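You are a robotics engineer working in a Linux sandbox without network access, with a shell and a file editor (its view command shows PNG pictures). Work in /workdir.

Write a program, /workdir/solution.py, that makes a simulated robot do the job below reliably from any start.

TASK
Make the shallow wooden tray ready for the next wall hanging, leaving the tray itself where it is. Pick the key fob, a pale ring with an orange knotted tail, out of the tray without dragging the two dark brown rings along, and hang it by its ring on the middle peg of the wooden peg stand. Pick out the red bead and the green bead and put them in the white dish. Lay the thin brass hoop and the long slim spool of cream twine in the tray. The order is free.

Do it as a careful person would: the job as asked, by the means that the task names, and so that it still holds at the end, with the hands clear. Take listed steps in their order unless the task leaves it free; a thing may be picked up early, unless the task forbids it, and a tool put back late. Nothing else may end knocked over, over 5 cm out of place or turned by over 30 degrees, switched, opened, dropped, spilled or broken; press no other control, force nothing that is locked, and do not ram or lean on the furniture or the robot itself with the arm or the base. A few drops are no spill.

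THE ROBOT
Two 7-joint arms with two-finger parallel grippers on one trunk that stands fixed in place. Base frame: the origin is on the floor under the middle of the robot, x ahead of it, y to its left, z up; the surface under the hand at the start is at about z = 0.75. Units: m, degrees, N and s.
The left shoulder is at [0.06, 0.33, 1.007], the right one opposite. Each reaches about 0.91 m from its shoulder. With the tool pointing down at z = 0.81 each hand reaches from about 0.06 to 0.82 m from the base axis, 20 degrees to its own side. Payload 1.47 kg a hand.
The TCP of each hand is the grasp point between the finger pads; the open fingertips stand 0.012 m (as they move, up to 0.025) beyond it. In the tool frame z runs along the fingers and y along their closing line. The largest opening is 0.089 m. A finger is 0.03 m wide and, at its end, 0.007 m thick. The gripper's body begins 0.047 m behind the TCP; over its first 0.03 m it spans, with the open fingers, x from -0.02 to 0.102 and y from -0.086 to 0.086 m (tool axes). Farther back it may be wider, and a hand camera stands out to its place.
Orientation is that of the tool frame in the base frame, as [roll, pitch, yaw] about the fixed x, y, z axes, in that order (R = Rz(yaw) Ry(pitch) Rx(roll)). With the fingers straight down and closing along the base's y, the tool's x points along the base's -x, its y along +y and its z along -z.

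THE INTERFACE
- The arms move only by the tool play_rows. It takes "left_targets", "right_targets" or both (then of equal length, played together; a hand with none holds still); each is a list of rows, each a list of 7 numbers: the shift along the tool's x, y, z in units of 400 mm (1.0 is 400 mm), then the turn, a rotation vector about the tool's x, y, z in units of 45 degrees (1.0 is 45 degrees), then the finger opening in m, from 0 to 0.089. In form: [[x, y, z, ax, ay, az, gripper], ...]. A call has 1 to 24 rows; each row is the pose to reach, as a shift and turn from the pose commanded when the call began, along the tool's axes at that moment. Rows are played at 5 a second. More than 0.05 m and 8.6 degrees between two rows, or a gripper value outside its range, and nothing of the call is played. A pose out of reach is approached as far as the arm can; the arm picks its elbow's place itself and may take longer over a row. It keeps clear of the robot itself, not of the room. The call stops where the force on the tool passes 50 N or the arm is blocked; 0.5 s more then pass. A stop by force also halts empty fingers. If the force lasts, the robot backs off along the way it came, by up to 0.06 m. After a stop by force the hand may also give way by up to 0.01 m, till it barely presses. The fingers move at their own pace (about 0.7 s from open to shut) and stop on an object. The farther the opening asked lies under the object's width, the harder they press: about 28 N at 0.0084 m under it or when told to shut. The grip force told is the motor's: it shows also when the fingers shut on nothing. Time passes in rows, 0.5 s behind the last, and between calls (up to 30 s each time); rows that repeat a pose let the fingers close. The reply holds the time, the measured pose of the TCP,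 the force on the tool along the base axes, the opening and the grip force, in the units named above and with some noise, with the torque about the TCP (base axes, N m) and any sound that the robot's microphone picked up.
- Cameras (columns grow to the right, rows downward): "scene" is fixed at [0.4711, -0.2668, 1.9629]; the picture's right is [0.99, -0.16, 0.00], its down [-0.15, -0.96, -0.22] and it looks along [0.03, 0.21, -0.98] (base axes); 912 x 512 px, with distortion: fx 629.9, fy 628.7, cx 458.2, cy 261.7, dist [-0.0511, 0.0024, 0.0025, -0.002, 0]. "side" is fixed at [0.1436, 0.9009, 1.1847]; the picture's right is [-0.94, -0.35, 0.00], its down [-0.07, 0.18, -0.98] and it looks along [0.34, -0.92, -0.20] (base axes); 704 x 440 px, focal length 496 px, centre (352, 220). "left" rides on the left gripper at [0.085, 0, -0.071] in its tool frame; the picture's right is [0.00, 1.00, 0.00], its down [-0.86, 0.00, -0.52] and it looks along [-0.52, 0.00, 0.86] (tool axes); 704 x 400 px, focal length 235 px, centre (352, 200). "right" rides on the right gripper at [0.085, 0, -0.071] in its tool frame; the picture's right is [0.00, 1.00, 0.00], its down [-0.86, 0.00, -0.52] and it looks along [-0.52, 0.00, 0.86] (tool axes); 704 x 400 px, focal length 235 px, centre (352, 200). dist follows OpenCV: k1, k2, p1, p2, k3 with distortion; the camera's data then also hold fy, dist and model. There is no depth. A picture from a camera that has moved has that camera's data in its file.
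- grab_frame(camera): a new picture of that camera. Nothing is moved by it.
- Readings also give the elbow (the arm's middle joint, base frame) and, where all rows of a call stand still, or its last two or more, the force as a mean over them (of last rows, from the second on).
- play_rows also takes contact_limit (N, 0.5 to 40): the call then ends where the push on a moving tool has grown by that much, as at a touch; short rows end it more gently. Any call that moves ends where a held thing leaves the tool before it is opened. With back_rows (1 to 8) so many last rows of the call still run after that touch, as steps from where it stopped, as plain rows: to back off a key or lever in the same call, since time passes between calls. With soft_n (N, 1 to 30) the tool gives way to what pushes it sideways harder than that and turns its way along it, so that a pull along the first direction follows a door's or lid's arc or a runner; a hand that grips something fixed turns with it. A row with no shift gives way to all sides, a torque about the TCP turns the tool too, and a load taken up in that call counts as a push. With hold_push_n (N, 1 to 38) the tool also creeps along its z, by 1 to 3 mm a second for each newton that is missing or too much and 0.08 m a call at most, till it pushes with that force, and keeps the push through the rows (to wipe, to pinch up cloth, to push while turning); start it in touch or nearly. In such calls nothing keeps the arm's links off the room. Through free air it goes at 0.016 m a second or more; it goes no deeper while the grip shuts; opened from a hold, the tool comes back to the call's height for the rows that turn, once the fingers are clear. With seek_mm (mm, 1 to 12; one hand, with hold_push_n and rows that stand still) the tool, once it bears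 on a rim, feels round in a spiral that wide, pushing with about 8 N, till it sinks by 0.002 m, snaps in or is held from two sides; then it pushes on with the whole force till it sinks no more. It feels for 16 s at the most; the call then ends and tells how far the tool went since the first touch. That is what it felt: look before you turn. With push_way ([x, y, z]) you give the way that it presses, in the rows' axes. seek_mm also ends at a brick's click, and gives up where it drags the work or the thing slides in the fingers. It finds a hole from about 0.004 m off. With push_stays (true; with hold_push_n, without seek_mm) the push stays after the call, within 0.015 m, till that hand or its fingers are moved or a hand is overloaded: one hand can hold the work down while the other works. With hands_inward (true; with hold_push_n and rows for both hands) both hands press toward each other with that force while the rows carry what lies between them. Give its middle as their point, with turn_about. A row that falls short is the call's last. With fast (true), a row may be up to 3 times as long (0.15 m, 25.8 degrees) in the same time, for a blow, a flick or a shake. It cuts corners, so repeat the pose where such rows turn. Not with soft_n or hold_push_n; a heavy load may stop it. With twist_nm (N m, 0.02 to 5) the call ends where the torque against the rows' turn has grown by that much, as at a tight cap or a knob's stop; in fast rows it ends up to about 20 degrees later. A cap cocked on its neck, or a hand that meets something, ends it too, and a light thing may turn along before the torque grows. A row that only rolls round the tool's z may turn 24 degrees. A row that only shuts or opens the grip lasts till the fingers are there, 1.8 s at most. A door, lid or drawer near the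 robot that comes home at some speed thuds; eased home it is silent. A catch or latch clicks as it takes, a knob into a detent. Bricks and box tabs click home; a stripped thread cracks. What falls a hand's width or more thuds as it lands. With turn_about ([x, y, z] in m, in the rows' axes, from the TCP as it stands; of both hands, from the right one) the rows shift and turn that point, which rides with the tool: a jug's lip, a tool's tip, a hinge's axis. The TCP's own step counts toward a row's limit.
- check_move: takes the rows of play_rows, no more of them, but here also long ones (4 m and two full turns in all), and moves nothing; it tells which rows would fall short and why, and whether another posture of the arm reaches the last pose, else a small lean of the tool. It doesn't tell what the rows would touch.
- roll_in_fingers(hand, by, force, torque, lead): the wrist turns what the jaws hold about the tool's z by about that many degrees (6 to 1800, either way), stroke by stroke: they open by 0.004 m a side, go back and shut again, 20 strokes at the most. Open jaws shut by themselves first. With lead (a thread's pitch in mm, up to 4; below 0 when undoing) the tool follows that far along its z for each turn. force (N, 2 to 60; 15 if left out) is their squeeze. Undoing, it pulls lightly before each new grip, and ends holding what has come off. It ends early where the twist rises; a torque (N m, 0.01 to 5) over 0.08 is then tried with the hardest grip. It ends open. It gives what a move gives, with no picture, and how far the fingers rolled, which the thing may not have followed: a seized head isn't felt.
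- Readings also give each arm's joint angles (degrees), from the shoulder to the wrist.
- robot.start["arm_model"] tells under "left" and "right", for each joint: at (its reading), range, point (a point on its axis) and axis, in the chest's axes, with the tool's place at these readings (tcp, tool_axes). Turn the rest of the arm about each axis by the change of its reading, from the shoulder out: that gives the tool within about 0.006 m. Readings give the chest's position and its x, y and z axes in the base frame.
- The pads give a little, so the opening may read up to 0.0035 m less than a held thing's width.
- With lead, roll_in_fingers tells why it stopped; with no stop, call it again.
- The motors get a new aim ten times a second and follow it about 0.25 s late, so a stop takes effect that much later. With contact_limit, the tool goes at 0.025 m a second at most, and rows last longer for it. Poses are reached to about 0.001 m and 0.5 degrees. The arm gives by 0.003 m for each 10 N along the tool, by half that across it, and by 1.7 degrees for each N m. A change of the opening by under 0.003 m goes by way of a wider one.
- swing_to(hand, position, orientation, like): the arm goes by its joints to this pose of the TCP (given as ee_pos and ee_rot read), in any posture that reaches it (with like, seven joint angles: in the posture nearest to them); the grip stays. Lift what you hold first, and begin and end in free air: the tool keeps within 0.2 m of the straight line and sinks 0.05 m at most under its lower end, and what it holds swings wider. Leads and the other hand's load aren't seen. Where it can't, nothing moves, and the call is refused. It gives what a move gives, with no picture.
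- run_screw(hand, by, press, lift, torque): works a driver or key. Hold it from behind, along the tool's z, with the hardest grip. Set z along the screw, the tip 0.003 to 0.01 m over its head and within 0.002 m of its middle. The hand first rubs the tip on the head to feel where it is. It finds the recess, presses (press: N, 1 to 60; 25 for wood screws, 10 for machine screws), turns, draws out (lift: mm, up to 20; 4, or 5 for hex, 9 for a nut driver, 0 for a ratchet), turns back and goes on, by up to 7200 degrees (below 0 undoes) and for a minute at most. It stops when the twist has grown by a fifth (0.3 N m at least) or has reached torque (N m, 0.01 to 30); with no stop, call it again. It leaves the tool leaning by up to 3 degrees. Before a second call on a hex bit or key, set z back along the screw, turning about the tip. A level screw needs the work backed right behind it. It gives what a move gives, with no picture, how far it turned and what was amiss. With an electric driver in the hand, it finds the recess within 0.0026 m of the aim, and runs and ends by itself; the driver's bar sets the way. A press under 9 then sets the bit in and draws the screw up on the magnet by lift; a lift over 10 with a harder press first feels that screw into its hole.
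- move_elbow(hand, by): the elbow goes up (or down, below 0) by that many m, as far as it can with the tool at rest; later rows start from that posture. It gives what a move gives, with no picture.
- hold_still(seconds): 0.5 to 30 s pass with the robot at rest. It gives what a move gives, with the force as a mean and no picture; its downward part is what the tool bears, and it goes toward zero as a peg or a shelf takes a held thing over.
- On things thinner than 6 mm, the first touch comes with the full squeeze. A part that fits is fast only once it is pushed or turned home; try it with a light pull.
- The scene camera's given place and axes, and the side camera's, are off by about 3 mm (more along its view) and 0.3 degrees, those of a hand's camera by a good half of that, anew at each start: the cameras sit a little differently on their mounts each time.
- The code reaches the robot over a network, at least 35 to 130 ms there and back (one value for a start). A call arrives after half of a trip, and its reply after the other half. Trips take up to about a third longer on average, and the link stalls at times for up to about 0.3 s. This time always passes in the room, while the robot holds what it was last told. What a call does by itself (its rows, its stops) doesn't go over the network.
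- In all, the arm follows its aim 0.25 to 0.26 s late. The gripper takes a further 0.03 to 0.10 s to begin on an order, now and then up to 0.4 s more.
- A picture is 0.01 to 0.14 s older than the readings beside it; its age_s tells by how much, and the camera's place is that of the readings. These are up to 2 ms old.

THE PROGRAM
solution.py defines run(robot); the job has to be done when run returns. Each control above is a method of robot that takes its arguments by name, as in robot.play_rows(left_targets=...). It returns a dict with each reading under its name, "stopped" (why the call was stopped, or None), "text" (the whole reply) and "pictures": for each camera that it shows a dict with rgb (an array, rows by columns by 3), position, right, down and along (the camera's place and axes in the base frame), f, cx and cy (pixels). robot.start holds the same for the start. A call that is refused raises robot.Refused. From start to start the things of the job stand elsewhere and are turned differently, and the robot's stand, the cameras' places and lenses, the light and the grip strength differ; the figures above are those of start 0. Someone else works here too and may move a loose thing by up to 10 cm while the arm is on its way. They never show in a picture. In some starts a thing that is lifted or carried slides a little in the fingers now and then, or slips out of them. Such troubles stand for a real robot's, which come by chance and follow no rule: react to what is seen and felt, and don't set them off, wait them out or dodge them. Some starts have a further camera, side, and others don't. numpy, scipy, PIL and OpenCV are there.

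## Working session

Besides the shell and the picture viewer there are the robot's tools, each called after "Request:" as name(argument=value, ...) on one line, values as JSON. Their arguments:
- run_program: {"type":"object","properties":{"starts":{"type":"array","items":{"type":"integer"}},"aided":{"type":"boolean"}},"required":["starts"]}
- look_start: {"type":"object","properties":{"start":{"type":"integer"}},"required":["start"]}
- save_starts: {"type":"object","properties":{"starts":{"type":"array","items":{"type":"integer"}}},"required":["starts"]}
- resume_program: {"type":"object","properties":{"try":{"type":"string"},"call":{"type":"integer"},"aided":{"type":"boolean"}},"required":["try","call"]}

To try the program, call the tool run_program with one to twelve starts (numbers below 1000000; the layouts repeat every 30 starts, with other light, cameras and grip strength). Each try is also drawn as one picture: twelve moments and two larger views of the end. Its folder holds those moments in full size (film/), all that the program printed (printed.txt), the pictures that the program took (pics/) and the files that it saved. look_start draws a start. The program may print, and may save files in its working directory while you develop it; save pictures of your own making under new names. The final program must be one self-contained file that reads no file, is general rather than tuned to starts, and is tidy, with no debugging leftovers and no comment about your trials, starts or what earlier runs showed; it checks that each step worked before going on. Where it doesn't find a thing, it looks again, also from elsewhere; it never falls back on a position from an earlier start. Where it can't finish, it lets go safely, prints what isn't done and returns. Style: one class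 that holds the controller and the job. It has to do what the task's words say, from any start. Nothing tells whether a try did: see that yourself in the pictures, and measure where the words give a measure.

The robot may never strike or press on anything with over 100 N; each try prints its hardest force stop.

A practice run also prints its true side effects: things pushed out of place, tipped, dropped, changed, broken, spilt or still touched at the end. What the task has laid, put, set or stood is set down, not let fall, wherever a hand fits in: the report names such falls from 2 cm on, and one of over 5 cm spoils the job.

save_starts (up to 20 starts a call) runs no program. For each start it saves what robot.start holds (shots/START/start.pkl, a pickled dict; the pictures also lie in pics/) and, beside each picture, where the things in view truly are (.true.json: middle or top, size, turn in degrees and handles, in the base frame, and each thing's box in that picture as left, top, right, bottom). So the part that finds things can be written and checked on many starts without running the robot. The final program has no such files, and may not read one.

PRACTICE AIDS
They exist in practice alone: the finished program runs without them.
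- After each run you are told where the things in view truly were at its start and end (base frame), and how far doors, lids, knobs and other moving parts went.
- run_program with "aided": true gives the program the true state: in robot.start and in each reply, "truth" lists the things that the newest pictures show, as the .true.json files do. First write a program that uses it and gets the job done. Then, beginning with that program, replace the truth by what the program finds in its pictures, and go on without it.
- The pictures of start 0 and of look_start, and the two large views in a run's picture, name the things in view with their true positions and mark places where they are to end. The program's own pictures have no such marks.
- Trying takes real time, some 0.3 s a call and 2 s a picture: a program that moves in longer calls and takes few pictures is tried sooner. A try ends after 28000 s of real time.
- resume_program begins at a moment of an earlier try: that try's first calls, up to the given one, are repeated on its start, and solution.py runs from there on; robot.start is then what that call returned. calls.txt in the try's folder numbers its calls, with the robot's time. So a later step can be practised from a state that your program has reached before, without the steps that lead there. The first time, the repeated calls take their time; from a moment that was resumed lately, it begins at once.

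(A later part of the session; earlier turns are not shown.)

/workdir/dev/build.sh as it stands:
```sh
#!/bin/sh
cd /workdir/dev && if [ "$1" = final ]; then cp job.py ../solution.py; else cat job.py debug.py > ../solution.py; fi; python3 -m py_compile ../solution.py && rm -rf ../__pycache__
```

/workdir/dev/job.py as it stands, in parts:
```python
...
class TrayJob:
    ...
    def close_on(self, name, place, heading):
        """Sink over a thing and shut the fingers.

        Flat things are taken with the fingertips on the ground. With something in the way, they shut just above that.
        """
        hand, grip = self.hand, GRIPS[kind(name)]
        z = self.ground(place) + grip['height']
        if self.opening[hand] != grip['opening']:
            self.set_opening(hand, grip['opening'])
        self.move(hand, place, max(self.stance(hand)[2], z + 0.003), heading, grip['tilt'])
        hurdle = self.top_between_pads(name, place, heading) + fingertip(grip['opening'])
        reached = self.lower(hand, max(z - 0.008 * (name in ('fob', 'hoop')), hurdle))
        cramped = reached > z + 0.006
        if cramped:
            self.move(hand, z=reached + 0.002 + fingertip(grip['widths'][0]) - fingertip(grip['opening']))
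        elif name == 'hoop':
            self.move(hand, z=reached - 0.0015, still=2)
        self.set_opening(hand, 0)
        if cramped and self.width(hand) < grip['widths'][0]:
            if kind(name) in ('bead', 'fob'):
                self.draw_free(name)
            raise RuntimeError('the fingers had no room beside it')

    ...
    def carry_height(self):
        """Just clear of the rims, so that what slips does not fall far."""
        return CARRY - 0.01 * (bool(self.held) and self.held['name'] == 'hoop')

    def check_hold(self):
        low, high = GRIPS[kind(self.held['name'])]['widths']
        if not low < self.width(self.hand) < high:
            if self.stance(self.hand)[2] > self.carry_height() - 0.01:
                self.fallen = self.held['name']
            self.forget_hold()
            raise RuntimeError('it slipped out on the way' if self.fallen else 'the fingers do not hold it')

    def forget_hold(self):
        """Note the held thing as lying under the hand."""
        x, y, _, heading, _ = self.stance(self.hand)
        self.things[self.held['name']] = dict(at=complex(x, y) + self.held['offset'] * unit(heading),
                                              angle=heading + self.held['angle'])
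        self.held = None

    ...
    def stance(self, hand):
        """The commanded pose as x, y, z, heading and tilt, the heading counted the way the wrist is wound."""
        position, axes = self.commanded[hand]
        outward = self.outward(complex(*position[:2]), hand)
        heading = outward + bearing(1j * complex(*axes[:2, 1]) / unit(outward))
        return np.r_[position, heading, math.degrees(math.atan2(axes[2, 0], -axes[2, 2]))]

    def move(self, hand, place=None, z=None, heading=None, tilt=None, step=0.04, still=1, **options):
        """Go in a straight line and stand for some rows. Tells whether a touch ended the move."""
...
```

Request:
run_program(starts=[7006,16,46,26,38,32], aided=true)

```text
start 7006: the program ran to its end; ended at 295 s after 143 calls; force stops 0; side effects: none; picture: runs/034_start7006/film.png
truly, at the start (base frame, m): knotted key fob middle [0.323, 0.055, 0.761], turned 178.0 degrees; middle peg top [0.675, -0.18, 1.138], turned -90.0 degrees; wooden bead middle [0.247, 0.028, 0.767], turned 88.0 degrees; bead dish middle [0.51, -0.08, 0.767], turned 90.0 degrees; wooden bead middle [0.25, 0.093, 0.767], turned 88.0 degrees; brass hoop middle [0.251, -0.314, 0.752], turned -2.0 degrees; ring tray top [0.287, 0.016, 0.755], turned 88.0 degrees; twine spool middle [0.664, 0.27, 0.77], turned -124.0 degrees; ring tray middle [0.287, 0.016, 0.763], turned 88.0 degrees; small wooden ring middle [0.324, -0.065, 0.761], turned 88.0 degrees; large wooden ring middle [0.249, -0.058, 0.761], turned 88.0 degrees
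truly, at the end (base frame, m): knotted key fob middle [0.684, -0.18, 1.079], turned -90.0 degrees; middle peg top [0.675, -0.18, 1.138], turned -90.0 degrees; wooden bead middle [0.494, -0.108, 0.766], turned 119.0 degrees; bead dish middle [0.51, -0.08, 0.767], turned 90.0 degrees; wooden bead middle [0.541, -0.069, 0.766], turned 116.0 degrees; brass hoop middle [0.283, 0.064, 0.758], turned -5.0 degrees; ring tray top [0.287, 0.016, 0.755], turned 88.0 degrees; twine spool middle [0.294, 0.046, 0.777], turned -155.0 degrees; ring tray middle [0.287, 0.016, 0.763], turned 88.0 degrees; small wooden ring middle [0.324, -0.065, 0.761], turned 88.0 degrees; large wooden ring middle [0.249, -0.058, 0.761], turned 88.0 degrees; half-knotted macrame middle [0.382, 0.533, 0.762], turned 90.0 degrees; working cord middle [0.353, 0.388, 0.752]; working cord middle [0.362, 0.379, 0.752]; working cord middle [0.37, 0.371, 0.752]; working cord middle [0.386, 0.364, 0.752]
truly, parts that move: phone side button slides from 0 (shut) to 1 (open) mm: -0 at the start, -0 to -0 on the way, -0 at the end
hoop: the fingers do not hold it.
All is in its place.

start 16: the program ran to its end; ended at 274 s after 125 calls; force stops 0; side effects: none; picture: runs/034_start16/film.png
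truly, at the start (base frame, m): knotted key fob middle [0.324, 0.055, 0.761], turned 178.0 degrees; middle peg top [0.675, -0.18, 1.138], turned -90.0 degrees; wooden bead middle [0.247, 0.028, 0.767], turned 88.0 degrees; bead dish middle [0.51, -0.08, 0.767], turned 90.0 degrees; wooden bead middle [0.25, 0.092, 0.767], turned 88.0 degrees; brass hoop middle [0.251, -0.314, 0.752], turned -2.0 degrees; ring tray top [0.287, 0.016, 0.755], turned 88.0 degrees; twine spool middle [0.664, 0.27, 0.77], turned -124.0 degrees; ring tray middle [0.287, 0.016, 0.763], turned 88.0 degrees; small wooden ring middle [0.324, -0.065, 0.761], turned 88.0 degrees; large wooden ring middle [0.249, -0.058, 0.761], turned 88.0 degrees
truly, at the end (base frame, m): knotted key fob middle [0.688, -0.18, 1.078], turned -90.0 degrees; middle peg top [0.675, -0.18, 1.138], turned -90.0 degrees; wooden bead middle [0.492, -0.104, 0.766], turned 115.0 degrees; bead dish middle [0.51, -0.08, 0.767], turned 90.0 degrees; wooden bead middle [0.549, -0.066, 0.766], turned -21.0 degrees; brass hoop middle [0.282, 0.061, 0.758], turned 0.0 degrees; ring tray top [0.289, 0.016, 0.755], turned 87.0 degrees; twine spool middle [0.291, 0.043, 0.778], turned 118.0 degrees; ring tray middle [0.289, 0.016, 0.763], turned 87.0 degrees; small wooden ring middle [0.325, -0.065, 0.761], turned 87.0 degrees; large wooden ring middle [0.25, -0.057, 0.761], turned 87.0 degrees; half-knotted macrame middle [0.382, 0.533, 0.762], turned 90.0 degrees; working cord middle [0.353, 0.388, 0.752]; working cord middle [0.362, 0.379, 0.752]; working cord middle [0.37, 0.371, 0.752]; working cord middle [0.386, 0.364, 0.752]
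truly, parts that move: phone side button slides from 0 (shut) to 1 (open) mm: -0 at the start, -0 to -0 on the way, -0 at the end
All is in its place.

start 46: the program ran to its end; ended at 267 s after 127 calls; force stops 0; side effects: none; picture: runs/034_start46/film.png
truly, at the start (base frame, m): knotted key fob middle [0.323, 0.055, 0.761], turned 178.0 degrees; middle peg top [0.675, -0.18, 1.138], turned -90.0 degrees; wooden bead middle [0.247, 0.028, 0.767], turned 88.0 degrees; bead dish middle [0.51, -0.08, 0.767], turned 90.0 degrees; wooden bead middle [0.25, 0.093, 0.767], turned 88.0 degrees; brass hoop middle [0.251, -0.314, 0.752], turned -2.0 degrees; ring tray top [0.287, 0.016, 0.755], turned 88.0 degrees; twine spool middle [0.664, 0.27, 0.77], turned -124.0 degrees; ring tray middle [0.287, 0.016, 0.763], turned 88.0 degrees; small wooden ring middle [0.324, -0.065, 0.761], turned 88.0 degrees; large wooden ring middle [0.249, -0.058, 0.761], turned 88.0 degrees
truly, at the end (base frame, m): knotted key fob middle [0.684, -0.18, 1.079], turned -90.0 degrees; middle peg top [0.675, -0.18, 1.138], turned -90.0 degrees; wooden bead middle [0.492, -0.106, 0.766], turned 103.0 degrees; bead dish middle [0.51, -0.08, 0.767], turned 90.0 degrees; wooden bead middle [0.542, -0.069, 0.766], turned 129.0 degrees; brass hoop middle [0.285, 0.059, 0.758], turned 0.0 degrees; ring tray top [0.287, 0.016, 0.755], turned 88.0 degrees; twine spool middle [0.294, 0.042, 0.777], turned 51.0 degrees; ring tray middle [0.287, 0.016, 0.763], turned 88.0 degrees; small wooden ring middle [0.324, -0.065, 0.761], turned 88.0 degrees; large wooden ring middle [0.249, -0.058, 0.761], turned 88.0 degrees; half-knotted macrame middle [0.382, 0.533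, 0.762], turned 90.0 degrees; working cord middle [0.353, 0.388, 0.752]; working cord middle [0.362, 0.379, 0.752]; working cord middle [0.37, 0.371, 0.752]; working cord middle [0.386, 0.364, 0.752]
truly, parts that move: phone side button slides from 0 (shut) to 1 (open) mm: -0 at the start, -0 to -0 on the way, -0 at the end
All is in its place.

start 26: the program ran to its end; ended at 322 s after 161 calls; force stops 1, the hardest at 50 N; side effects: none; picture: runs/034_start26/film.png
truly, at the start (base frame, m): knotted key fob middle [0.248, -0.079, 0.761], turned 8.0 degrees; middle peg top [0.675, -0.18, 1.138], turned -90.0 degrees; wooden bead middle [0.318, -0.039, 0.767], turned -82.0 degrees; bead dish middle [0.51, -0.08, 0.767], turned 90.0 degrees; wooden bead middle [0.327, -0.103, 0.767], turned -82.0 degrees; brass hoop middle [0.319, -0.308, 0.752], turned 173.0 degrees; ring tray top [0.277, -0.035, 0.755], turned -82.0 degrees; twine spool middle [0.664, 0.27, 0.77], turned -124.0 degrees; ring tray middle [0.277, -0.035, 0.763], turned -82.0 degrees; small wooden ring middle [0.226, 0.039, 0.761], turned -82.0 degrees; large wooden ring middle [0.301, 0.044, 0.761], turned -82.0 degrees
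truly, at the end (base frame, m): knotted key fob middle [0.685, -0.179, 1.078], turned -90.0 degrees; middle peg top [0.675, -0.18, 1.138], turned -90.0 degrees; wooden bead middle [0.493, -0.105, 0.766], turned -65.0 degrees; bead dish middle [0.51, -0.08, 0.767], turned 90.0 degrees; wooden bead middle [0.539, -0.068, 0.766], turned -77.0 degrees; brass hoop middle [0.277, -0.083, 0.758], turned 175.0 degrees; ring tray top [0.277, -0.035, 0.755], turned -82.0 degrees; twine spool middle [0.265, -0.072, 0.778], turned -137.0 degrees; ring tray middle [0.277, -0.035, 0.763], turned -82.0 degrees; small wooden ring middle [0.226, 0.039, 0.761], turned -82.0 degrees; large wooden ring middle [0.301, 0.044, 0.761], turned -82.0 degrees; half-knotted macrame middle [0.382, 0.533, 0.762], turned 90.0 degrees; working cord middle [0.353, 0.388, 0.752]; working cord middle [0.362, 0.379, 0.752]; working cord middle [0.37, 0.371, 0.752]; working cord middle [0.386, 0.364, 0.752]
truly, parts that move: phone side button slides from 0 (shut) to 1 (open) mm: -0 at the start, -0 to -0 on the way, -0 at the end
hoop: stopped in row 3 (right hand): the force on the tool passed its limit at 50 N (the readings are from after the stop); the commanded pose is now the measured one.
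hoop: the fingers do not hold it.
All is in its place.

start 38: the program ran to its end; ended at 280 s after 133 calls; force stops 0; side effects: none; picture: runs/034_start38/film.png
truly, at the start (base frame, m): knotted key fob middle [0.405, 0.06, 0.761], turned -180.0 degrees; middle peg top [0.725, -0.18, 1.138], turned -90.0 degrees; wooden bead middle [0.33, 0.03, 0.767], turned 90.0 degrees; bead dish middle [0.56, -0.08, 0.767], turned 90.0 degrees; wooden bead middle [0.33, 0.095, 0.767], turned 90.0 degrees; brass hoop middle [0.324, -0.418, 0.752], turned -80.0 degrees; ring tray top [0.37, 0.02, 0.755], turned 90.0 degrees; twine spool middle [0.714, 0.27, 0.77], turned -124.0 degrees; ring tray middle [0.37, 0.02, 0.763], turned 90.0 degrees; small wooden ring middle [0.41, -0.06, 0.761], turned 90.0 degrees; large wooden ring middle [0.335, -0.055, 0.761], turned 90.0 degrees
truly, at the end (base frame, m): knotted key fob middle [0.736, -0.18, 1.078], turned -90.0 degrees; middle peg top [0.725, -0.18, 1.138], turned -90.0 degrees; wooden bead middle [0.594, -0.069, 0.766], turned 106.0 degrees; bead dish middle [0.56, -0.08, 0.767], turned 90.0 degrees; wooden bead middle [0.543, -0.103, 0.766], turned 131.0 degrees; brass hoop middle [0.38, 0.067, 0.758], turned -79.0 degrees; ring tray top [0.37, 0.02, 0.755], turned 90.0 degrees; twine spool middle [0.384, 0.055, 0.779], turned -149.0 degrees; ring tray middle [0.37, 0.02, 0.763], turned 90.0 degrees; small wooden ring middle [0.41, -0.06, 0.761], turned 90.0 degrees; large wooden ring middle [0.335, -0.055, 0.761], turned 90.0 degrees; working cord middle [0.403, 0.388, 0.752]; working cord middle [0.412, 0.379, 0.752]; half-knotted macrame middle [0.432, 0.533, 0.762], turned 90.0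 degrees; working cord middle [0.42, 0.371, 0.752]; working cord middle [0.427, 0.363, 0.752]
truly, parts that move: phone side button slides from 0 (shut) to 1 (open) mm: -0 at the start, -0 to -0 on the way, -0 at the end
All is in its place.

start 32: the program ran to its end; ended at 286 s after 145 calls; force stops 0; side effects: none; picture: runs/034_start32/film.png
truly, at the start (base frame, m): knotted key fob middle [0.323, 0.063, 0.761], turned 0.0 degrees; middle peg top [0.725, -0.13, 1.138], turned -90.0 degrees; wooden bead middle [0.398, 0.093, 0.767], turned -90.0 degrees; bead dish middle [0.56, -0.03, 0.767], turned 90.0 degrees; wooden bead middle [0.398, 0.028, 0.767], turned -90.0 degrees; brass hoop middle [0.329, -0.338, 0.752], turned -113.0 degrees; ring tray top [0.358, 0.103, 0.755], turned -90.0 degrees; twine spool middle [0.714, 0.32, 0.77], turned -124.0 degrees; ring tray middle [0.358, 0.103, 0.763], turned -90.0 degrees; small wooden ring middle [0.318, 0.183, 0.761], turned -90.0 degrees; large wooden ring middle [0.393, 0.178, 0.761], turned -90.0 degrees
truly, at the end (base frame, m): knotted key fob middle [0.733, -0.13, 1.079], turned -91.0 degrees; middle peg top [0.725, -0.13, 1.138], turned -90.0 degrees; wooden bead middle [0.544, -0.053, 0.766], turned -62.0 degrees; bead dish middle [0.56, -0.03, 0.767], turned 90.0 degrees; wooden bead middle [0.592, -0.016, 0.766], turned -61.0 degrees; brass hoop middle [0.349, 0.055, 0.758], turned -115.0 degrees; ring tray top [0.358, 0.103, 0.755], turned -90.0 degrees; twine spool middle [0.341, 0.069, 0.779], turned -139.0 degrees; ring tray middle [0.358, 0.103, 0.763], turned -90.0 degrees; small wooden ring middle [0.318, 0.183, 0.761], turned -90.0 degrees; large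 wooden ring middle [0.393, 0.178, 0.761], turned -90.0 degrees; working cord middle [0.403, 0.438, 0.752]; working cord middle [0.412, 0.429, 0.752]; working cord middle [0.42, 0.421, 0.752]; working cord middle [0.427, 0.413, 0.752]; working cord middle [0.436, 0.414, 0.752]
truly, parts that move: phone side button slides from 0 (shut) to 1 (open) mm: -0 at the start, -0 to -0 on the way, -0 at the end
hoop: the fingers do not hold it.
All is in its place.
```

```bash
cd /workdir; for s in 26 7006 32; do echo "#### $s"; awk '/== hoop/{f=1} /== spool/{if(f)exit} f{print}' runs/034_start$s/log.txt | cut -c1-235 | sed 's/stopped in row/STOP/; s/(right hand): the force on the tool//' | head -48; done
```

```text
#### 26
== hoop
    find hoop in left half 0.6: e=(-3.5,-3.2) a=1/173 s=0.70 | e=(-67.4,763.2) a=0/173 s=0.08 0.1s
    find hoop in right half 0.6: e=(-1.4,-0.9) a=1/173 s=0.66 | e=(-183.7,747.2) a=3/173 s=0.09 0.1s
  t=160.5 swing [0.38, -0.44, 1.101, 0.074, 15.1] j=[-13, -39, -7, 133, 0, 72, -19] 
  t=162.9 r n=9 [0.31, -0.311, 0.865, 4.105, 0.05] e=[1.4, 0.6, -0.8] w=0.0886 F=[-0.4, -0.1, 0.0] j=[-4, -38, 9, 168, 7, 50, -5]   
  pic 16 right
    find hoop in 16 half 0.12: e=(1.0,0.1) a=2/173 s=0.94 | e=(-62.9,-95.0) a=1/173 s=0.14 0.1s
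  t=164.8 r n=4 [0.317, -0.249, 0.827, 2.438, -0.05] e=[-1.5, -0.6, -1.1] w=0.0194 F=[0.0, 0.1, -0.2] j=[2, -27, 18, 167, 12, 39, 6]   
  pic 17 right
    find hoop in 17 half 0.02: e=(0.9,0.2) a=1/173 s=0.94 0.0s
  t=166.0 r n=2 [0.317, -0.249, 0.827, 2.438, -0.05] e=[0.1, -0.1, -0.7] w=0.0194 F=[1.0, 0.0, 0.0] j=[2, -26, 18, 167, 12, 39, 6]   
  t=168.5 r n=9 [0.317, -0.248, 0.784, 2.419, -0.075] e=[-0.2, 0.9, 1.5] w=0.0194 F=[-0.4, 0.0, 0.8] j=[2, -16, 19, 169, 12, 27, 7] {'contact_limit': 2}  
  t=170.3 r n=7 [0.318, -0.248, 0.775, 2.4, -0.1] e=[0.3, 0.5, 8.2] w=0.0194 F=[0.0, -0.2, 0.2] j=[1, -14, 20, 169, 11, 24, 8] {'contact_limit': 2} STOP 6  changed by as much as was asked; t
  t=171.7 r n=3 [0.318, -0.248, 0.774, 2.45, -0.1] e=[0.1, 0.3, 1.4] w=0.0194 F=[-2.3, -0.9, 6.7] j=[1, -13, 20, 169, 11, 24, 8]   
  t=173.4 r n=5 [0.318, -0.248, 0.775, 2.525, -0.05] e=[0.0, -0.4, 0.4] w=0.0069 F=[0.1, 0.4, 3.6] j=[1, -13, 20, 169, 11, 24, 8]   
  t=175.7 r n=5 [0.318, -0.248, 0.775, 2.563, -0.025] e=[-0.3, -0.4, 0.6] w=0.0198 F=[0.0, -1.0, 1.2] j=[1, -14, 20, 169, 11, 24, 8]   
  t=176.9 r n=3 [0.307, -0.25, 0.778, 12.539, 0.0] e=[-1.1, 0.4, -0.9] w=0.02 F=[0.1, 0.4, -0.6] j=[4, -16, 18, 171, 11, 25, -2]   
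  t=177.9 r n=2 [0.307, -0.25, 0.783, 12.569, 0.05] e=[0.5, 0.1, -0.3] w=0.02 F=[-0.2, -0.7, -1.0] j=[4, -18, 17, 171, 12, 27, -2] {'contact_limit': 2}  
  t=179.7 r n=7 [0.308, -0.25, 0.775, 12.6, 0.0] e=[0.7, 0.3, 8.2] w=0.02 F=[0.2, -0.6, 0.1] j=[4, -16, 18, 171, 11, 24, -2] {'contact_limit': 2} STOP 5  changed by as much as was asked; the
  t=180.9 r n=3 [0.308, -0.25, 0.774, 12.65, 0.0] e=[0.1, -0.1, 1.4] w=0.02 F=[-3.1, 1.3, 6.2] j=[4, -16, 18, 171, 11, 24, -2]   
  t=183.0 r n=5 [0.307, -0.25, 0.775, 12.675, 0.0] e=[-0.5, -0.7, 0.4] w=0.0061 F=[-0.5, -1.0, 3.7] j=[4, -16, 17, 171, 11, 24, -2]   
  t=184.8 r n=5 [0.307, -0.25, 0.775, 12.688, 0.0] e=[-0.2, -0.0, 0.5] w=0.0197 F=[-1.6, 0.9, 4.4] j=[4, -16, 17, 171, 11, 24, -2]   
  t=185.9 r n=4 [0.313, -0.25, 0.775, 6.0, 0.0] e=[-14.9, -0.2, -2.9] w=0.02 F=[0.3, -0.6, 0.0] j=[2, -15, 19, 170, 11, 24, 4]  STOP 3  passed its limit at 50 N (the reading 
hoop: STOP 3  passed its limit at 50 N (the readings are from after the stop); the commanded pose is now the measured one.
  t=187.8 r n=5 [0.313, -0.25, 0.775, 6.0, -0.05] e=[0.0, 0.0, 0.0] w=0.0318 F=[-0.7, 0.2, -0.1] j=[2, -15, 19, 170, 11, 24, 4]   
  t=189.6 r n=6 [0.313, -0.25, 0.828, 6.0, -0.025] e=[0.4, -0.1, 0.0] w=0.0318 F=[-0.1, -0.4, 0.4] j=[4, -28, 16, 168, 12, 40, 3]   
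  t=191.1 r n=4 [0.31, -0.309, 0.865, 4.94, 0.128] e=[1.4, 0.0, 0.0] w=0.0886 F=[-0.2, -0.2, -0.3] j=[-3, -38, 8, 167, 7, 50, -5]   
  pic 18 right
    find hoop in 18 half 0.12: e=(1.1,0.8) a=2/174 s=0.93 | e=(-111.4,-19.2) a=4/174 s=0.12 0.1s
  t=193.0 r n=4 [0.319, -0.246, 0.828, 1.414, -0.1] e=[-0.1, 1.0, 0.2] w=0.0198 F=[0.1, 0.0, 0.4] j=[3, -26, 18, 166, 12, 40, 8]   
  pic 19 right
    find hoop in 19 half 0.02: e=(0.6,1.1) a=0/174 s=0.94 0.0s
  t=194.4 r n=2 [0.319, -0.246, 0.828, 1.364, -0.1] e=[-0.9, -0.3, -0.1] w=0.0198 F=[0.2, 0.4, -0.3] j=[3, -26, 18, 166, 12, 40, 8]   
  t=197.1 r n=10 [0.319, -0.246, 0.783, 1.282, -0.2] e=[-0.2, -0.6, 0.2] w=0.0198 F=[-0.2, -0.3, -0.4] j=[1, -15, 20, 168, 11, 27, 9] {'contact_limit': 2}  
  t=198.8 r n=7 [0.318, -0.246, 0.775, 1.2, -0.2] e=[-0.1, 0.0, 8.0] w=0.0198 F=[0.4, -0.2, 1.5] j=[1, -13, 20, 169, 11, 24, 9] {'contact_limit': 2} STOP 5  changed by as much as was asked; 
  t=200.1 r n=3 [0.318, -0.246, 0.774, 1.2, -0.15] e=[0.2, -0.1, 1.5] w=0.0198 F=[-0.4, -0.7, 3.8] j=[1, -13, 19, 169, 12, 24, 8]   
  t=201.7 r n=5 [0.319, -0.246, 0.775, 1.2, -0.075] e=[0.4, 0.0, 0.5] w=0.0072 F=[0.3, 0.1, 3.2] j=[1, -13, 19, 169, 12, 24, 8]   
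  t=203.4 r n=5 [0.319, -0.246, 0.775, 1.25, -0.037] e=[0.2, -0.1, 0.4] w=0.0201 F=[0.3, 0.8, 3.5] j=[1, -13, 20, 169, 11, 24, 9]   
  t=204.6 r n=3 [0.308, -0.247, 0.777, 11.564, 0.0] e=[-0.8, 0.4, -1.1] w=0.0201 F=[-1.1, 0.6, 0.0] j=[4, -16, 18, 171, 11, 25, -1]   
  t=205.7 r n=2 [0.309, -0.247, 0.783, 11.532, -0.0] e=[0.8, -0.4, -0.4] w=0.0201 F=[-0.3, 0.6, -0.2] j=[4, -17, 17, 170, 11, 27, -1] {'contact_limit': 2}  
  t=207.3 r n=7 [0.309, -0.247, 0.775, 11.6, 0.0] e=[0.2, -0.3, 8.4] w=0.0201 F=[-1.0, -1.2, 1.9] j=[4, -15, 18, 170, 11, 24, -1] {'contact_limit': 2} STOP 5  changed by as much as was asked
  t=208.6 r n=3 [0.309, -0.247, 0.775, 11.6, -0.0] e=[0.0, 0.0, 1.5] w=0.0201 F=[-0.6, -0.1, 3.7] j=[4, -15, 18, 170, 11, 24, -1]   
  t=210.7 r n=5 [0.31, -0.247, 0.776, 11.55, 0.05] e=[1.9, 0.7, 2.9] w=0.0 F=[-1.1, 0.3, 9.7] j=[4, -16, 18, 170, 11, 25, -1]   
hoop: the fingers do not hold it.
  t=213.4 r n=5 [0.31, -0.247, 0.777, 11.575, 0.025] e=[0.6, 0.3, 1.9] w=0.0119 F=[0.4, -0.1, 0.2] j=[4, -16, 18, 170, 11, 25, -1]   
  t=215.2 r n=6 [0.309, -0.247, 0.827, 11.538, 0.012] e=[-1.9, -0.3, -2.2] w=0.0119 F=[0.2, 0.2, -0.1] j=[5, -28, 16, 169, 12, 39, -1]   
  t=216.8 r n=4 [0.308, -0.307, 0.863, 5.643, 0.515] e=[-1.1, -1.5, -3.1] w=0.0889 F=[-0.8, 1.0, -0.2] j=[-2, -39, 8, 168, 7, 50, -6]   
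   TRUTH pic 20 brass hoop [0.32, -0.306, 0.752] -> [0.321, -0.302, 0.752] yaw 176.0 tilt 0
#### 7006
== hoop
    find hoop in left half 0.6: e=(0.5,-2.1) a=-0/-2 s=0.69 | e=(-113.3,5.7) a=0/-2 s=0.09 0.2s
    find hoop in right half 0.6: e=(-1.8,1.9) a=0/-2 s=0.65 | e=(-191.3,-13.6) a=-2/-2 s=0.14 0.2s
  t=163.4 swing [0.38, -0.439, 1.1, -0.226, 15.1] j=[-7, -40, -10, 133, -3, 72, -15] 
  t=165.8 r n=9 [0.309, -0.312, 0.865, 4.272, -0.05] e=[-1.6, -0.6, 0.3] w=0.0885 F=[0.7, 0.4, -0.6] j=[1, -39, 3, 168, 3, 51, -3]   
  pic 16 right
    find hoop in 16 half 0.12: e=(1.1,0.3) a=-2/-2 s=0.90 | e=(-106.2,45.9) a=-1/-2 s=0.16 0.1s
  t=169.0 r n=12 [0.31, -0.326, 0.828, 78.257, -0.05] e=[-0.3, -0.1, -0.6] w=0.0205 F=[0.4, -0.3, 0.6] j=[13, -32, -15, 171, -12, 41, -69]   
  pic 17 right
    find hoop in 17 half 0.02: e=(0.6,1.0) a=3/-2 s=0.93 0.0s
  t=170.1 r n=2 [0.309, -0.325, 0.828, 78.007, -0.05] e=[-0.4, -0.1, -0.3] w=0.0205 F=[0.7, 0.2, -0.3] j=[13, -32, -14, 171, -12, 41, -68]   
  t=172.5 r n=9 [0.309, -0.325, 0.783, 77.953, -0.075] e=[-0.2, 0.2, 0.3] w=0.0205 F=[0.3, 0.6, 0.1] j=[14, -20, -16, 173, -12, 28, -69] {'contact_limit': 2}  
  t=174.2 r n=7 [0.31, -0.325, 0.775, 77.9, 0.0] e=[0.7, -0.0, 8.4] w=0.0201 F=[-0.3, -0.3, 1.7] j=[14, -18, -16, 173, -12, 25, -69] {'contact_limit': 2} STOP 5  changed by as much as was as
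  t=175.3 r n=3 [0.31, -0.325, 0.775, 77.9, 0.0] e=[0.0, 0.0, 1.4] w=0.0201 F=[-0.9, 0.0, 2.9] j=[14, -18, -16, 173, -12, 25, -69]   
  t=177.3 r n=5 [0.309, -0.325, 0.775, 77.9, -0.0] e=[-0.8, -0.2, 0.4] w=0.0063 F=[0.5, 0.1, 2.9] j=[14, -18, -16, 173, -12, 25, -69]   
  t=179.1 r n=5 [0.31, -0.325, 0.775, 77.9, -0.0] e=[0.9, 0.0, 0.5] w=0.0199 F=[1.3, 0.4, 2.8] j=[14, -18, -16, 173, -12, 24, -69]   
  t=180.2 r n=3 [0.31, -0.315, 0.777, 88.107, -0.05] e=[-1.2, -0.3, -1.7] w=0.0199 F=[-0.3, -0.1, -0.4] j=[17, -18, -17, 173, -13, 25, -76]   
  t=181.2 r n=2 [0.31, -0.315, 0.783, 88.054, -0.075] e=[-0.2, 0.0, -0.8] w=0.0199 F=[0.1, -1.1, 0.5] j=[16, -20, -17, 173, -13, 27, -76] {'contact_limit': 2}  
  t=182.8 r n=7 [0.31, -0.315, 0.775, 88.0, -0.1] e=[0.2, -0.2, 8.3] w=0.0199 F=[-0.6, -1.0, 0.6] j=[17, -18, -17, 173, -13, 25, -76] {'contact_limit': 2} STOP 5  changed by as much as was a
  t=184.0 r n=3 [0.31, -0.315, 0.774, 88.0, -0.1] e=[0.0, 0.0, 1.4] w=0.0199 F=[-0.5, 0.2, 2.9] j=[17, -18, -17, 173, -13, 25, -76]   
  t=185.8 r n=5 [0.31, -0.315, 0.775, 88.25, -0.05] e=[0.0, 0.3, 0.6] w=0.0077 F=[-0.9, -0.5, 4.0] j=[17, -18, -17, 173, -12, 25, -77]   
  t=187.1 r n=4 [0.309, -0.315, 0.796, 88.5, 0.0] e=[-1.6, -0.1, -22.0] w=0.0 F=[-0.4, -0.1, 1.3] j=[16, -24, -16, 172, -13, 32, -76]  STOP 4 (right hand): the held thing left the tool; the commanded pose is now the 
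hoop: the fingers do not hold it.
  t=188.6 r n=5 [0.309, -0.315, 0.796, 88.5, 0.0] e=[-0.1, 0.0, -0.3] w=0.0118 F=[0.4, -1.1, 0.7] j=[16, -24, -16, 172, -13, 32, -76]   
  t=190.0 r n=4 [0.309, -0.315, 0.828, 88.5, 0.0] e=[-0.7, -0.3, -0.5] w=0.0118 F=[-0.4, -0.4, 0.6] j=[16, -32, -15, 171, -12, 41, -76]   
  t=193.5 r n=14 [0.309, -0.308, 0.865, 4.874, 0.05] e=[0.4, 0.3, -0.2] w=0.0884 F=[-0.3, 0.8, 0.4] j=[2, -38, 4, 168, 3, 50, -2]   
  pic 18 right
    find hoop in 18 half 0.12: e=(0.9,-0.0) a=3/-4 s=0.92 | e=(-47.0,-104.3) a=-1/-4 s=0.13 0.1s
  t=197.0 r n=12 [0.309, -0.33, 0.828, 73.332, -0.1] e=[-0.2, 0.0, 0.0] w=0.02 F=[0.3, 0.2, -0.2] j=[12, -32, -14, 170, -11, 42, -65]   
  pic 19 right
    find hoop in 19 half 0.02: e=(0.6,0.7) a=1/-4 s=0.93 0.0s
  t=198.1 r n=2 [0.309, -0.329, 0.828, 73.332, 0.05] e=[-0.4, 0.1, 0.2] w=0.02 F=[-0.1, -0.2, 1.0] j=[12, -32, -14, 171, -11, 41, -65]   
  t=200.6 r n=10 [0.309, -0.329, 0.783, 73.316, 0.075] e=[0.7, -0.1, -0.2] w=0.02 F=[-0.6, -0.9, -0.8] j=[12, -20, -16, 173, -12, 27, -66] {'contact_limit': 2}  
  t=202.2 r n=7 [0.309, -0.329, 0.775, 73.3, 0.1] e=[-0.1, -0.2, 8.3] w=0.02 F=[0.2, 0.3, 0.8] j=[12, -18, -16, 173, -12, 25, -66] {'contact_limit': 2} STOP 5  changed by as much as was aske
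  t=203.4 r n=3 [0.309, -0.329, 0.774, 73.3, 0.1] e=[0.1, 0.0, 1.4] w=0.0203 F=[-0.2, -0.4, 2.8] j=[12, -18, -16, 173, -12, 25, -66]   
  t=205.4 r n=5 [0.309, -0.329, 0.775, 73.3, 0.1] e=[0.1, 0.1, 0.5] w=0.0054 F=[0.3, -0.5, 2.7] j=[12, -18, -16, 173, -12, 25, -66]   
  t=207.1 r n=5 [0.31, -0.329, 0.775, 73.3, 0.05] e=[0.4, -0.0, 0.4] w=0.0195 F=[1.5, -0.3, 4.0] j=[12, -18, -16, 173, -12, 25, -66]   
  t=208.3 r n=3 [0.311, -0.319, 0.777, 83.482, -0.05] e=[-0.4, -0.1, -1.1] w=0.0199 F=[-0.9, 0.4, 0.1] j=[15, -18, -16, 173, -12, 25, -73]   
  t=209.3 r n=2 [0.311, -0.319, 0.783, 83.541, -0.075] e=[-0.4, 0.2, -0.6] w=0.0199 F=[0.0, 0.4, 0.0] j=[15, -20, -16, 172, -12, 27, -73] {'contact_limit': 2}  
  t=210.9 r n=7 [0.311, -0.319, 0.775, 83.5, -0.1] e=[0.6, 0.3, 8.2] w=0.0199 F=[0.2, -0.8, 1.5] j=[16, -18, -16, 173, -12, 25, -73] {'contact_limit': 2} STOP 5  changed by as much as was as
  t=212.1 r n=3 [0.311, -0.319, 0.774, 83.5, -0.05] e=[-0.2, -0.3, 1.4] w=0.0196 F=[1.2, 0.3, 3.0] j=[15, -18, -17, 173, -12, 25, -73]   
  t=214.2 r n=5 [0.311, -0.319, 0.775, 83.5, -0.025] e=[-0.8, -0.3, 0.7] w=0.0081 F=[0.0, -0.4, 3.2] j=[16, -18, -17, 173, -12, 25, -73]   
  t=215.6 r n=4 [0.311, -0.319, 0.817, 83.432, -0.0] e=[-0.6, 0.1, -1.3] w=0.0081 F=[0.0, 0.4, 0.2] j=[15, -29, -15, 171, -12, 38, -73]   
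  t=219.0 r n=13 [0.339, 0.059, 0.818, 83.466, -0.0] e=[-0.1, 1.1, -0.9] w=0.0081 F=[0.7, 0.2, 0.1] j=[42, 15, 12, 126, -5, 40, -26]   
  pic 20 right
    find tray in 20 half 0.12: e=(-0.3,3.0) a=88/88 s=0.56 | e=(39.0,43.0) a=-2/88 s=0.46 1.4s
    rings ['e=(0.6,1.9) a=-0/88 s=1.00', 'e=(-0.7,0.1) a=2/88 s=1.00']
  t=221.6 r n=1 [0.339, 0.058, 0.817, 83.483, -0.0] e=[0.6, -0.3, -1.0] w=0.0081 F=[1.4, -0.8, -1.1] j=[42, 15, 12, 126, -5, 40, -26]   
#### 32
== hoop
    find hoop in left half 0.6: e=(-0.8,3.8) a=-3/-113 s=0.59 | e=(482.8,582.1) a=-0/-113 s=0.08 0.1s
    find hoop in right half 0.6: e=(-0.0,0.2) a=0/-113 s=0.67 | e=(-140.8,815.5) a=0/-113 s=0.07 0.1s
  t=154.4 swing [0.38, -0.44, 1.1, 0.026, 15.1] j=[-15, -39, -6, 133, 2, 72, -20] 
  t=156.8 r n=9 [0.309, -0.337, 0.864, -1.584, 1.613] e=[-1.2, 0.2, -1.2] w=0.0888 F=[1.0, -0.1, -0.2] j=[-8, -40, 8, 169, 7, 49, -5]   
  pic 16 right
    find hoop in 16 half 0.12: e=(0.2,1.2) a=0/-113 s=0.99 | e=(-66.2,-93.1) a=-2/-113 s=0.12 0.1s
  t=158.6 r n=4 [0.33, -0.278, 0.827, 0.194, -0.1] e=[1.1, 0.2, -1.7] w=0.0196 F=[-0.8, -1.4, -0.4] j=[-3, -25, 16, 166, 11, 39, 3]   
  pic 17 right
    find hoop in 17 half 0.02: e=(-0.5,0.2) a=2/-113 s=0.99 0.0s
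  t=159.8 r n=2 [0.329, -0.279, 0.827, 0.144, -0.05] e=[0.5, -0.2, -0.9] w=0.0196 F=[-0.1, 0.2, 0.9] j=[-3, -25, 16, 166, 11, 39, 3]   
  t=162.2 r n=9 [0.328, -0.279, 0.784, 0.122, -0.125] e=[-0.6, 0.2, 2.7] w=0.0196 F=[-0.5, -0.7, -0.6] j=[-4, -16, 17, 168, 10, 27, 4] {'contact_limit': 2}  
  t=163.9 r n=7 [0.328, -0.279, 0.775, 0.1, -0.1] e=[-0.0, 0.1, 8.4] w=0.0196 F=[-0.4, -0.1, 1.4] j=[-4, -13, 18, 168, 9, 24, 4] {'contact_limit': 2} STOP 6  changed by as much as was asked;
  t=165.1 r n=3 [0.328, -0.279, 0.775, 0.1, -0.1] e=[0.1, 0.0, 1.4] w=0.0196 F=[-1.7, 0.7, 3.7] j=[-4, -13, 18, 168, 9, 24, 4]   
  t=167.1 r n=5 [0.328, -0.279, 0.775, 0.05, -0.05] e=[0.5, -0.3, 0.4] w=0.0072 F=[-1.3, -1.7, 5.2] j=[-4, -13, 17, 168, 10, 24, 4]   
  t=169.1 r n=5 [0.329, -0.279, 0.775, 0.075, -0.025] e=[0.2, 0.2, 0.4] w=0.0199 F=[-0.4, 1.0, 3.5] j=[-4, -13, 17, 168, 10, 24, 4]   
  t=170.3 r n=3 [0.318, -0.28, 0.778, 10.244, 0.05] e=[0.7, -0.7, -0.9] w=0.0199 F=[0.9, -0.1, -0.4] j=[-2, -15, 15, 170, 10, 25, -6]   
  t=171.4 r n=2 [0.319, -0.28, 0.782, 10.272, 0.075] e=[0.5, -0.0, -1.3] w=0.0199 F=[-0.1, -0.9, 0.2] j=[-1, -17, 15, 170, 10, 26, -6] {'contact_limit': 2}  
  t=173.0 r n=7 [0.318, -0.28, 0.775, 10.2, -0.0] e=[-0.5, 0.2, 8.2] w=0.0199 F=[0.3, -0.4, 1.5] j=[-2, -15, 16, 170, 9, 24, -5] {'contact_limit': 2} STOP 5  changed by as much as was asked;
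  t=174.2 r n=3 [0.318, -0.28, 0.774, 10.2, 0.05] e=[0.1, 0.0, 1.4] w=0.0199 F=[-2.1, 0.5, 5.3] j=[-2, -15, 15, 170, 10, 24, -6]   
  t=176.2 r n=5 [0.318, -0.28, 0.775, 10.25, 0.025] e=[0.5, 0.0, 0.8] w=0.0078 F=[-0.4, -0.7, 3.2] j=[-2, -15, 15, 170, 10, 24, -6]   
  t=177.3 r n=4 [0.317, -0.28, 0.791, 10.2, 0.1] e=[-0.7, -0.1, -26.6] w=0.0 F=[-0.1, -0.3, 1.0] j=[-1, -20, 15, 170, 10, 29, -6]  STOP 3 (right hand): the held thing left the tool; the commanded pose is now the 
hoop: the fingers do not hold it.
  t=179.1 r n=5 [0.317, -0.28, 0.791, 10.2, 0.05] e=[-0.4, -0.2, -0.5] w=0.012 F=[-0.4, 0.2, -0.3] j=[-1, -20, 15, 170, 10, 29, -6]   
  t=180.7 r n=5 [0.317, -0.28, 0.827, 10.2, 0.025] e=[-0.4, 0.5, -1.2] w=0.012 F=[-0.5, 0.2, -0.8] j=[0, -28, 14, 169, 10, 40, -6]   
  t=182.1 r n=4 [0.31, -0.337, 0.865, -1.792, 1.552] e=[-0.5, 1.1, 0.7] w=0.089 F=[-0.5, -0.4, 0.0] j=[-8, -40, 8, 169, 7, 50, -5]   
  pic 18 right
    find hoop in 18 half 0.12: e=(-0.0,1.5) a=-1/-114 s=0.99 | e=(-109.3,39.7) a=2/-114 s=0.13 0.1s
  t=183.8 r n=4 [0.327, -0.275, 0.828, -0.737, 0.1] e=[-2.1, 0.6, 0.2] w=0.0194 F=[-0.1, -0.6, 0.2] j=[-2, -27, 16, 167, 11, 39, 4]   
  pic 19 right
    find hoop in 19 half 0.02: e=(-0.4,0.1) a=1/-114 s=0.99 0.0s
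  t=185.0 r n=2 [0.327, -0.277, 0.828, -0.737, -0.15] e=[-0.5, 0.1, 0.4] w=0.0194 F=[0.3, -0.2, 0.8] j=[-3, -26, 16, 166, 11, 40, 4]   
  t=187.6 r n=10 [0.328, -0.277, 0.783, -0.669, -0.225] e=[1.8, -0.7, -0.1] w=0.0194 F=[0.2, 0.2, 0.0] j=[-4, -15, 18, 168, 10, 27, 5] {'contact_limit': 2}  
  t=189.2 r n=7 [0.328, -0.278, 0.775, -0.601, -0.3] e=[-0.1, -0.7, 8.4] w=0.0194 F=[0.0, -0.1, 1.2] j=[-4, -13, 18, 168, 10, 24, 5] {'contact_limit': 2} STOP 5  changed by as much as was as
  t=190.4 r n=3 [0.328, -0.278, 0.775, -0.6, -0.25] e=[0.0, -0.3, 1.4] w=0.0198 F=[-1.4, 1.4, 5.4] j=[-4, -13, 18, 168, 10, 24, 5]   
  t=192.6 r n=5 [0.328, -0.278, 0.775, -0.5, -0.125] e=[0.8, -0.0, 0.3] w=0.0071 F=[-1.3, 3.1, 5.3] j=[-4, -13, 18, 168, 9, 24, 5]   
  t=194.6 r n=5 [0.328, -0.278, 0.775, -0.55, -0.063] e=[0.3, -0.1, 0.5] w=0.0194 F=[0.6, -1.1, 2.3] j=[-4, -13, 18, 168, 9, 24, 6]   
  t=195.8 r n=3 [0.317, -0.278, 0.777, 9.213, -0.15] e=[-0.6, -0.7, -1.1] w=0.0199 F=[-0.1, -0.4, -0.5] j=[-2, -16, 16, 170, 10, 25, -4]   
  t=196.7 r n=2 [0.317, -0.278, 0.783, 9.157, -0.225] e=[0.9, -0.0, -0.4] w=0.0199 F=[-1.4, 0.8, 0.4] j=[-1, -17, 16, 170, 10, 27, -4] {'contact_limit': 2}  
  t=198.3 r n=7 [0.317, -0.278, 0.775, 9.101, -0.3] e=[0.0, 0.3, 8.3] w=0.0199 F=[0.0, -0.2, 0.8] j=[-2, -15, 16, 170, 10, 25, -4] {'contact_limit': 2} STOP 5  changed by as much as was aske
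  t=199.5 r n=3 [0.317, -0.278, 0.774, 9.1, -0.15] e=[0.2, 0.2, 1.4] w=0.0199 F=[1.5, 0.0, 3.1] j=[-1, -15, 15, 170, 10, 24, -5]   
  t=201.1 r n=5 [0.317, -0.278, 0.775, 9.1, -0.075] e=[-0.9, 0.0, 0.4] w=0.0075 F=[-1.5, -1.2, 7.4] j=[-1, -15, 16, 171, 10, 24, -4]   
  t=202.4 r n=4 [0.317, -0.278, 0.818, 9.163, 0.05] e=[-0.1, -0.2, -0.4] w=0.0075 F=[0.0, 0.8, -0.7] j=[0, -26, 14, 169, 11, 37, -5]   
  t=206.0 r n=14 [0.338, 0.112, 0.817, 9.132, -0.1] e=[0.5, 0.8, -2.2] w=0.0075 F=[-0.1, -0.4, 0.2] j=[25, 26, 35, 114, -20, 46, 63]   
  pic 20 right
    find tray in 20 half 0.12: e=(1.6,-2.5) a=90/-90 s=0.59 | e=(-46.4,-46.1) a=3/-90 s=0.39 1.0s
    rings ['e=(0.6,0.5) a=0/-90 s=1.00', 'e=(0.3,-0.2) a=1/-90 s=0.96']
  t=208.1 r n=1 [0.341, 0.111, 0.817, 9.116, -0.1] e=[-0.1, -0.2, -1.0] w=0.0075 F=[0.1, 0.4, -0.1] j=[25, 26, 35, 115, -20, 46, 62]   
```

```bash
cd /workdir/dev; python3 - <<'E'
s=open('job.py').read()
def rep(a,b):
    global s
    assert s.count(a)==1,a
    s=s.replace(a,b)
rep("""        self.move(hand, place, max(self.stance(hand)[2], z + 0.003), heading, grip['tilt'])
""","""        if self.stance(hand)[2] < z + 0.008:
            self.move(hand, z=z + 0.008)
        self.move(hand, place, None, heading, grip['tilt'])
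""")
rep("""            if self.stance(self.hand)[2] > self.carry_height() - 0.01:
                self.fallen = self.held['name']
            self.forget_hold()
            raise RuntimeError('it slipped out on the way' if self.fallen else 'the fingers do not hold it')
""","""            carried = self.stance(self.hand)[2] > self.carry_height() - 0.01
            if carried:
                self.fallen = self.held['name']
            self.forget_hold()
            raise RuntimeError('it slipped out on the way' if carried else 'the fingers do not hold it')
""")
open('job.py','w').write(s)
E
./build.sh; grep -n "move(" job.py | head -50
```

```text
140:            self.move(hand, REST[hand], OVERHEAD, 0, 15)
208:        self.move(hand, place, self.carry_height(), heading, grip['tilt'], step=0.012, still=0)
220:            self.move(hand, z=z + 0.008)
221:        self.move(hand, place, None, heading, grip['tilt'])
226:            self.move(hand, z=reached + 0.002 + fingertip(grip['widths'][0]) - fingertip(grip['opening']))
228:            self.move(hand, z=reached - 0.0015, still=2)
243:        self.move(hand, place + 0.025 * way, step=0.003, **({} if name == 'fob' else dict(hold_push_n=1.5)))
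244:        self.move(hand, z=CARRY, step=0.012)
296:        self.move(hand, place, CARRY, heading, tilt, step=0.012)
316:            return self.move(hand, complex(*tcp[:2]), tcp[2], stand['angle'], 90, **options)
352:            self.move(hand, still=8)
364:                self.move(self.hand, complex(x, y) - self.intrusion(complex(x, y), 0.2), step=0.015)
366:                self.move(self.hand, z=max(z, CARRY), step=0.012)
535:    def move(self, hand, place=None, z=None, heading=None, tilt=None, step=0.04, still=1, **options):
575:        self.move(hand, still=5)
579:        if not self.move(hand, z=z + 0.016, step=0.005, still=0, contact_limit=2):
580:            self.move(hand, z=z, step=0.0025, still=0, contact_limit=2)
588:            self.move(hand, z=self.carry_height(), step=0.012)
589:        self.move(hand, place, z, heading, tilt, step=0.035 if self.held else 0.04, still=still)
```

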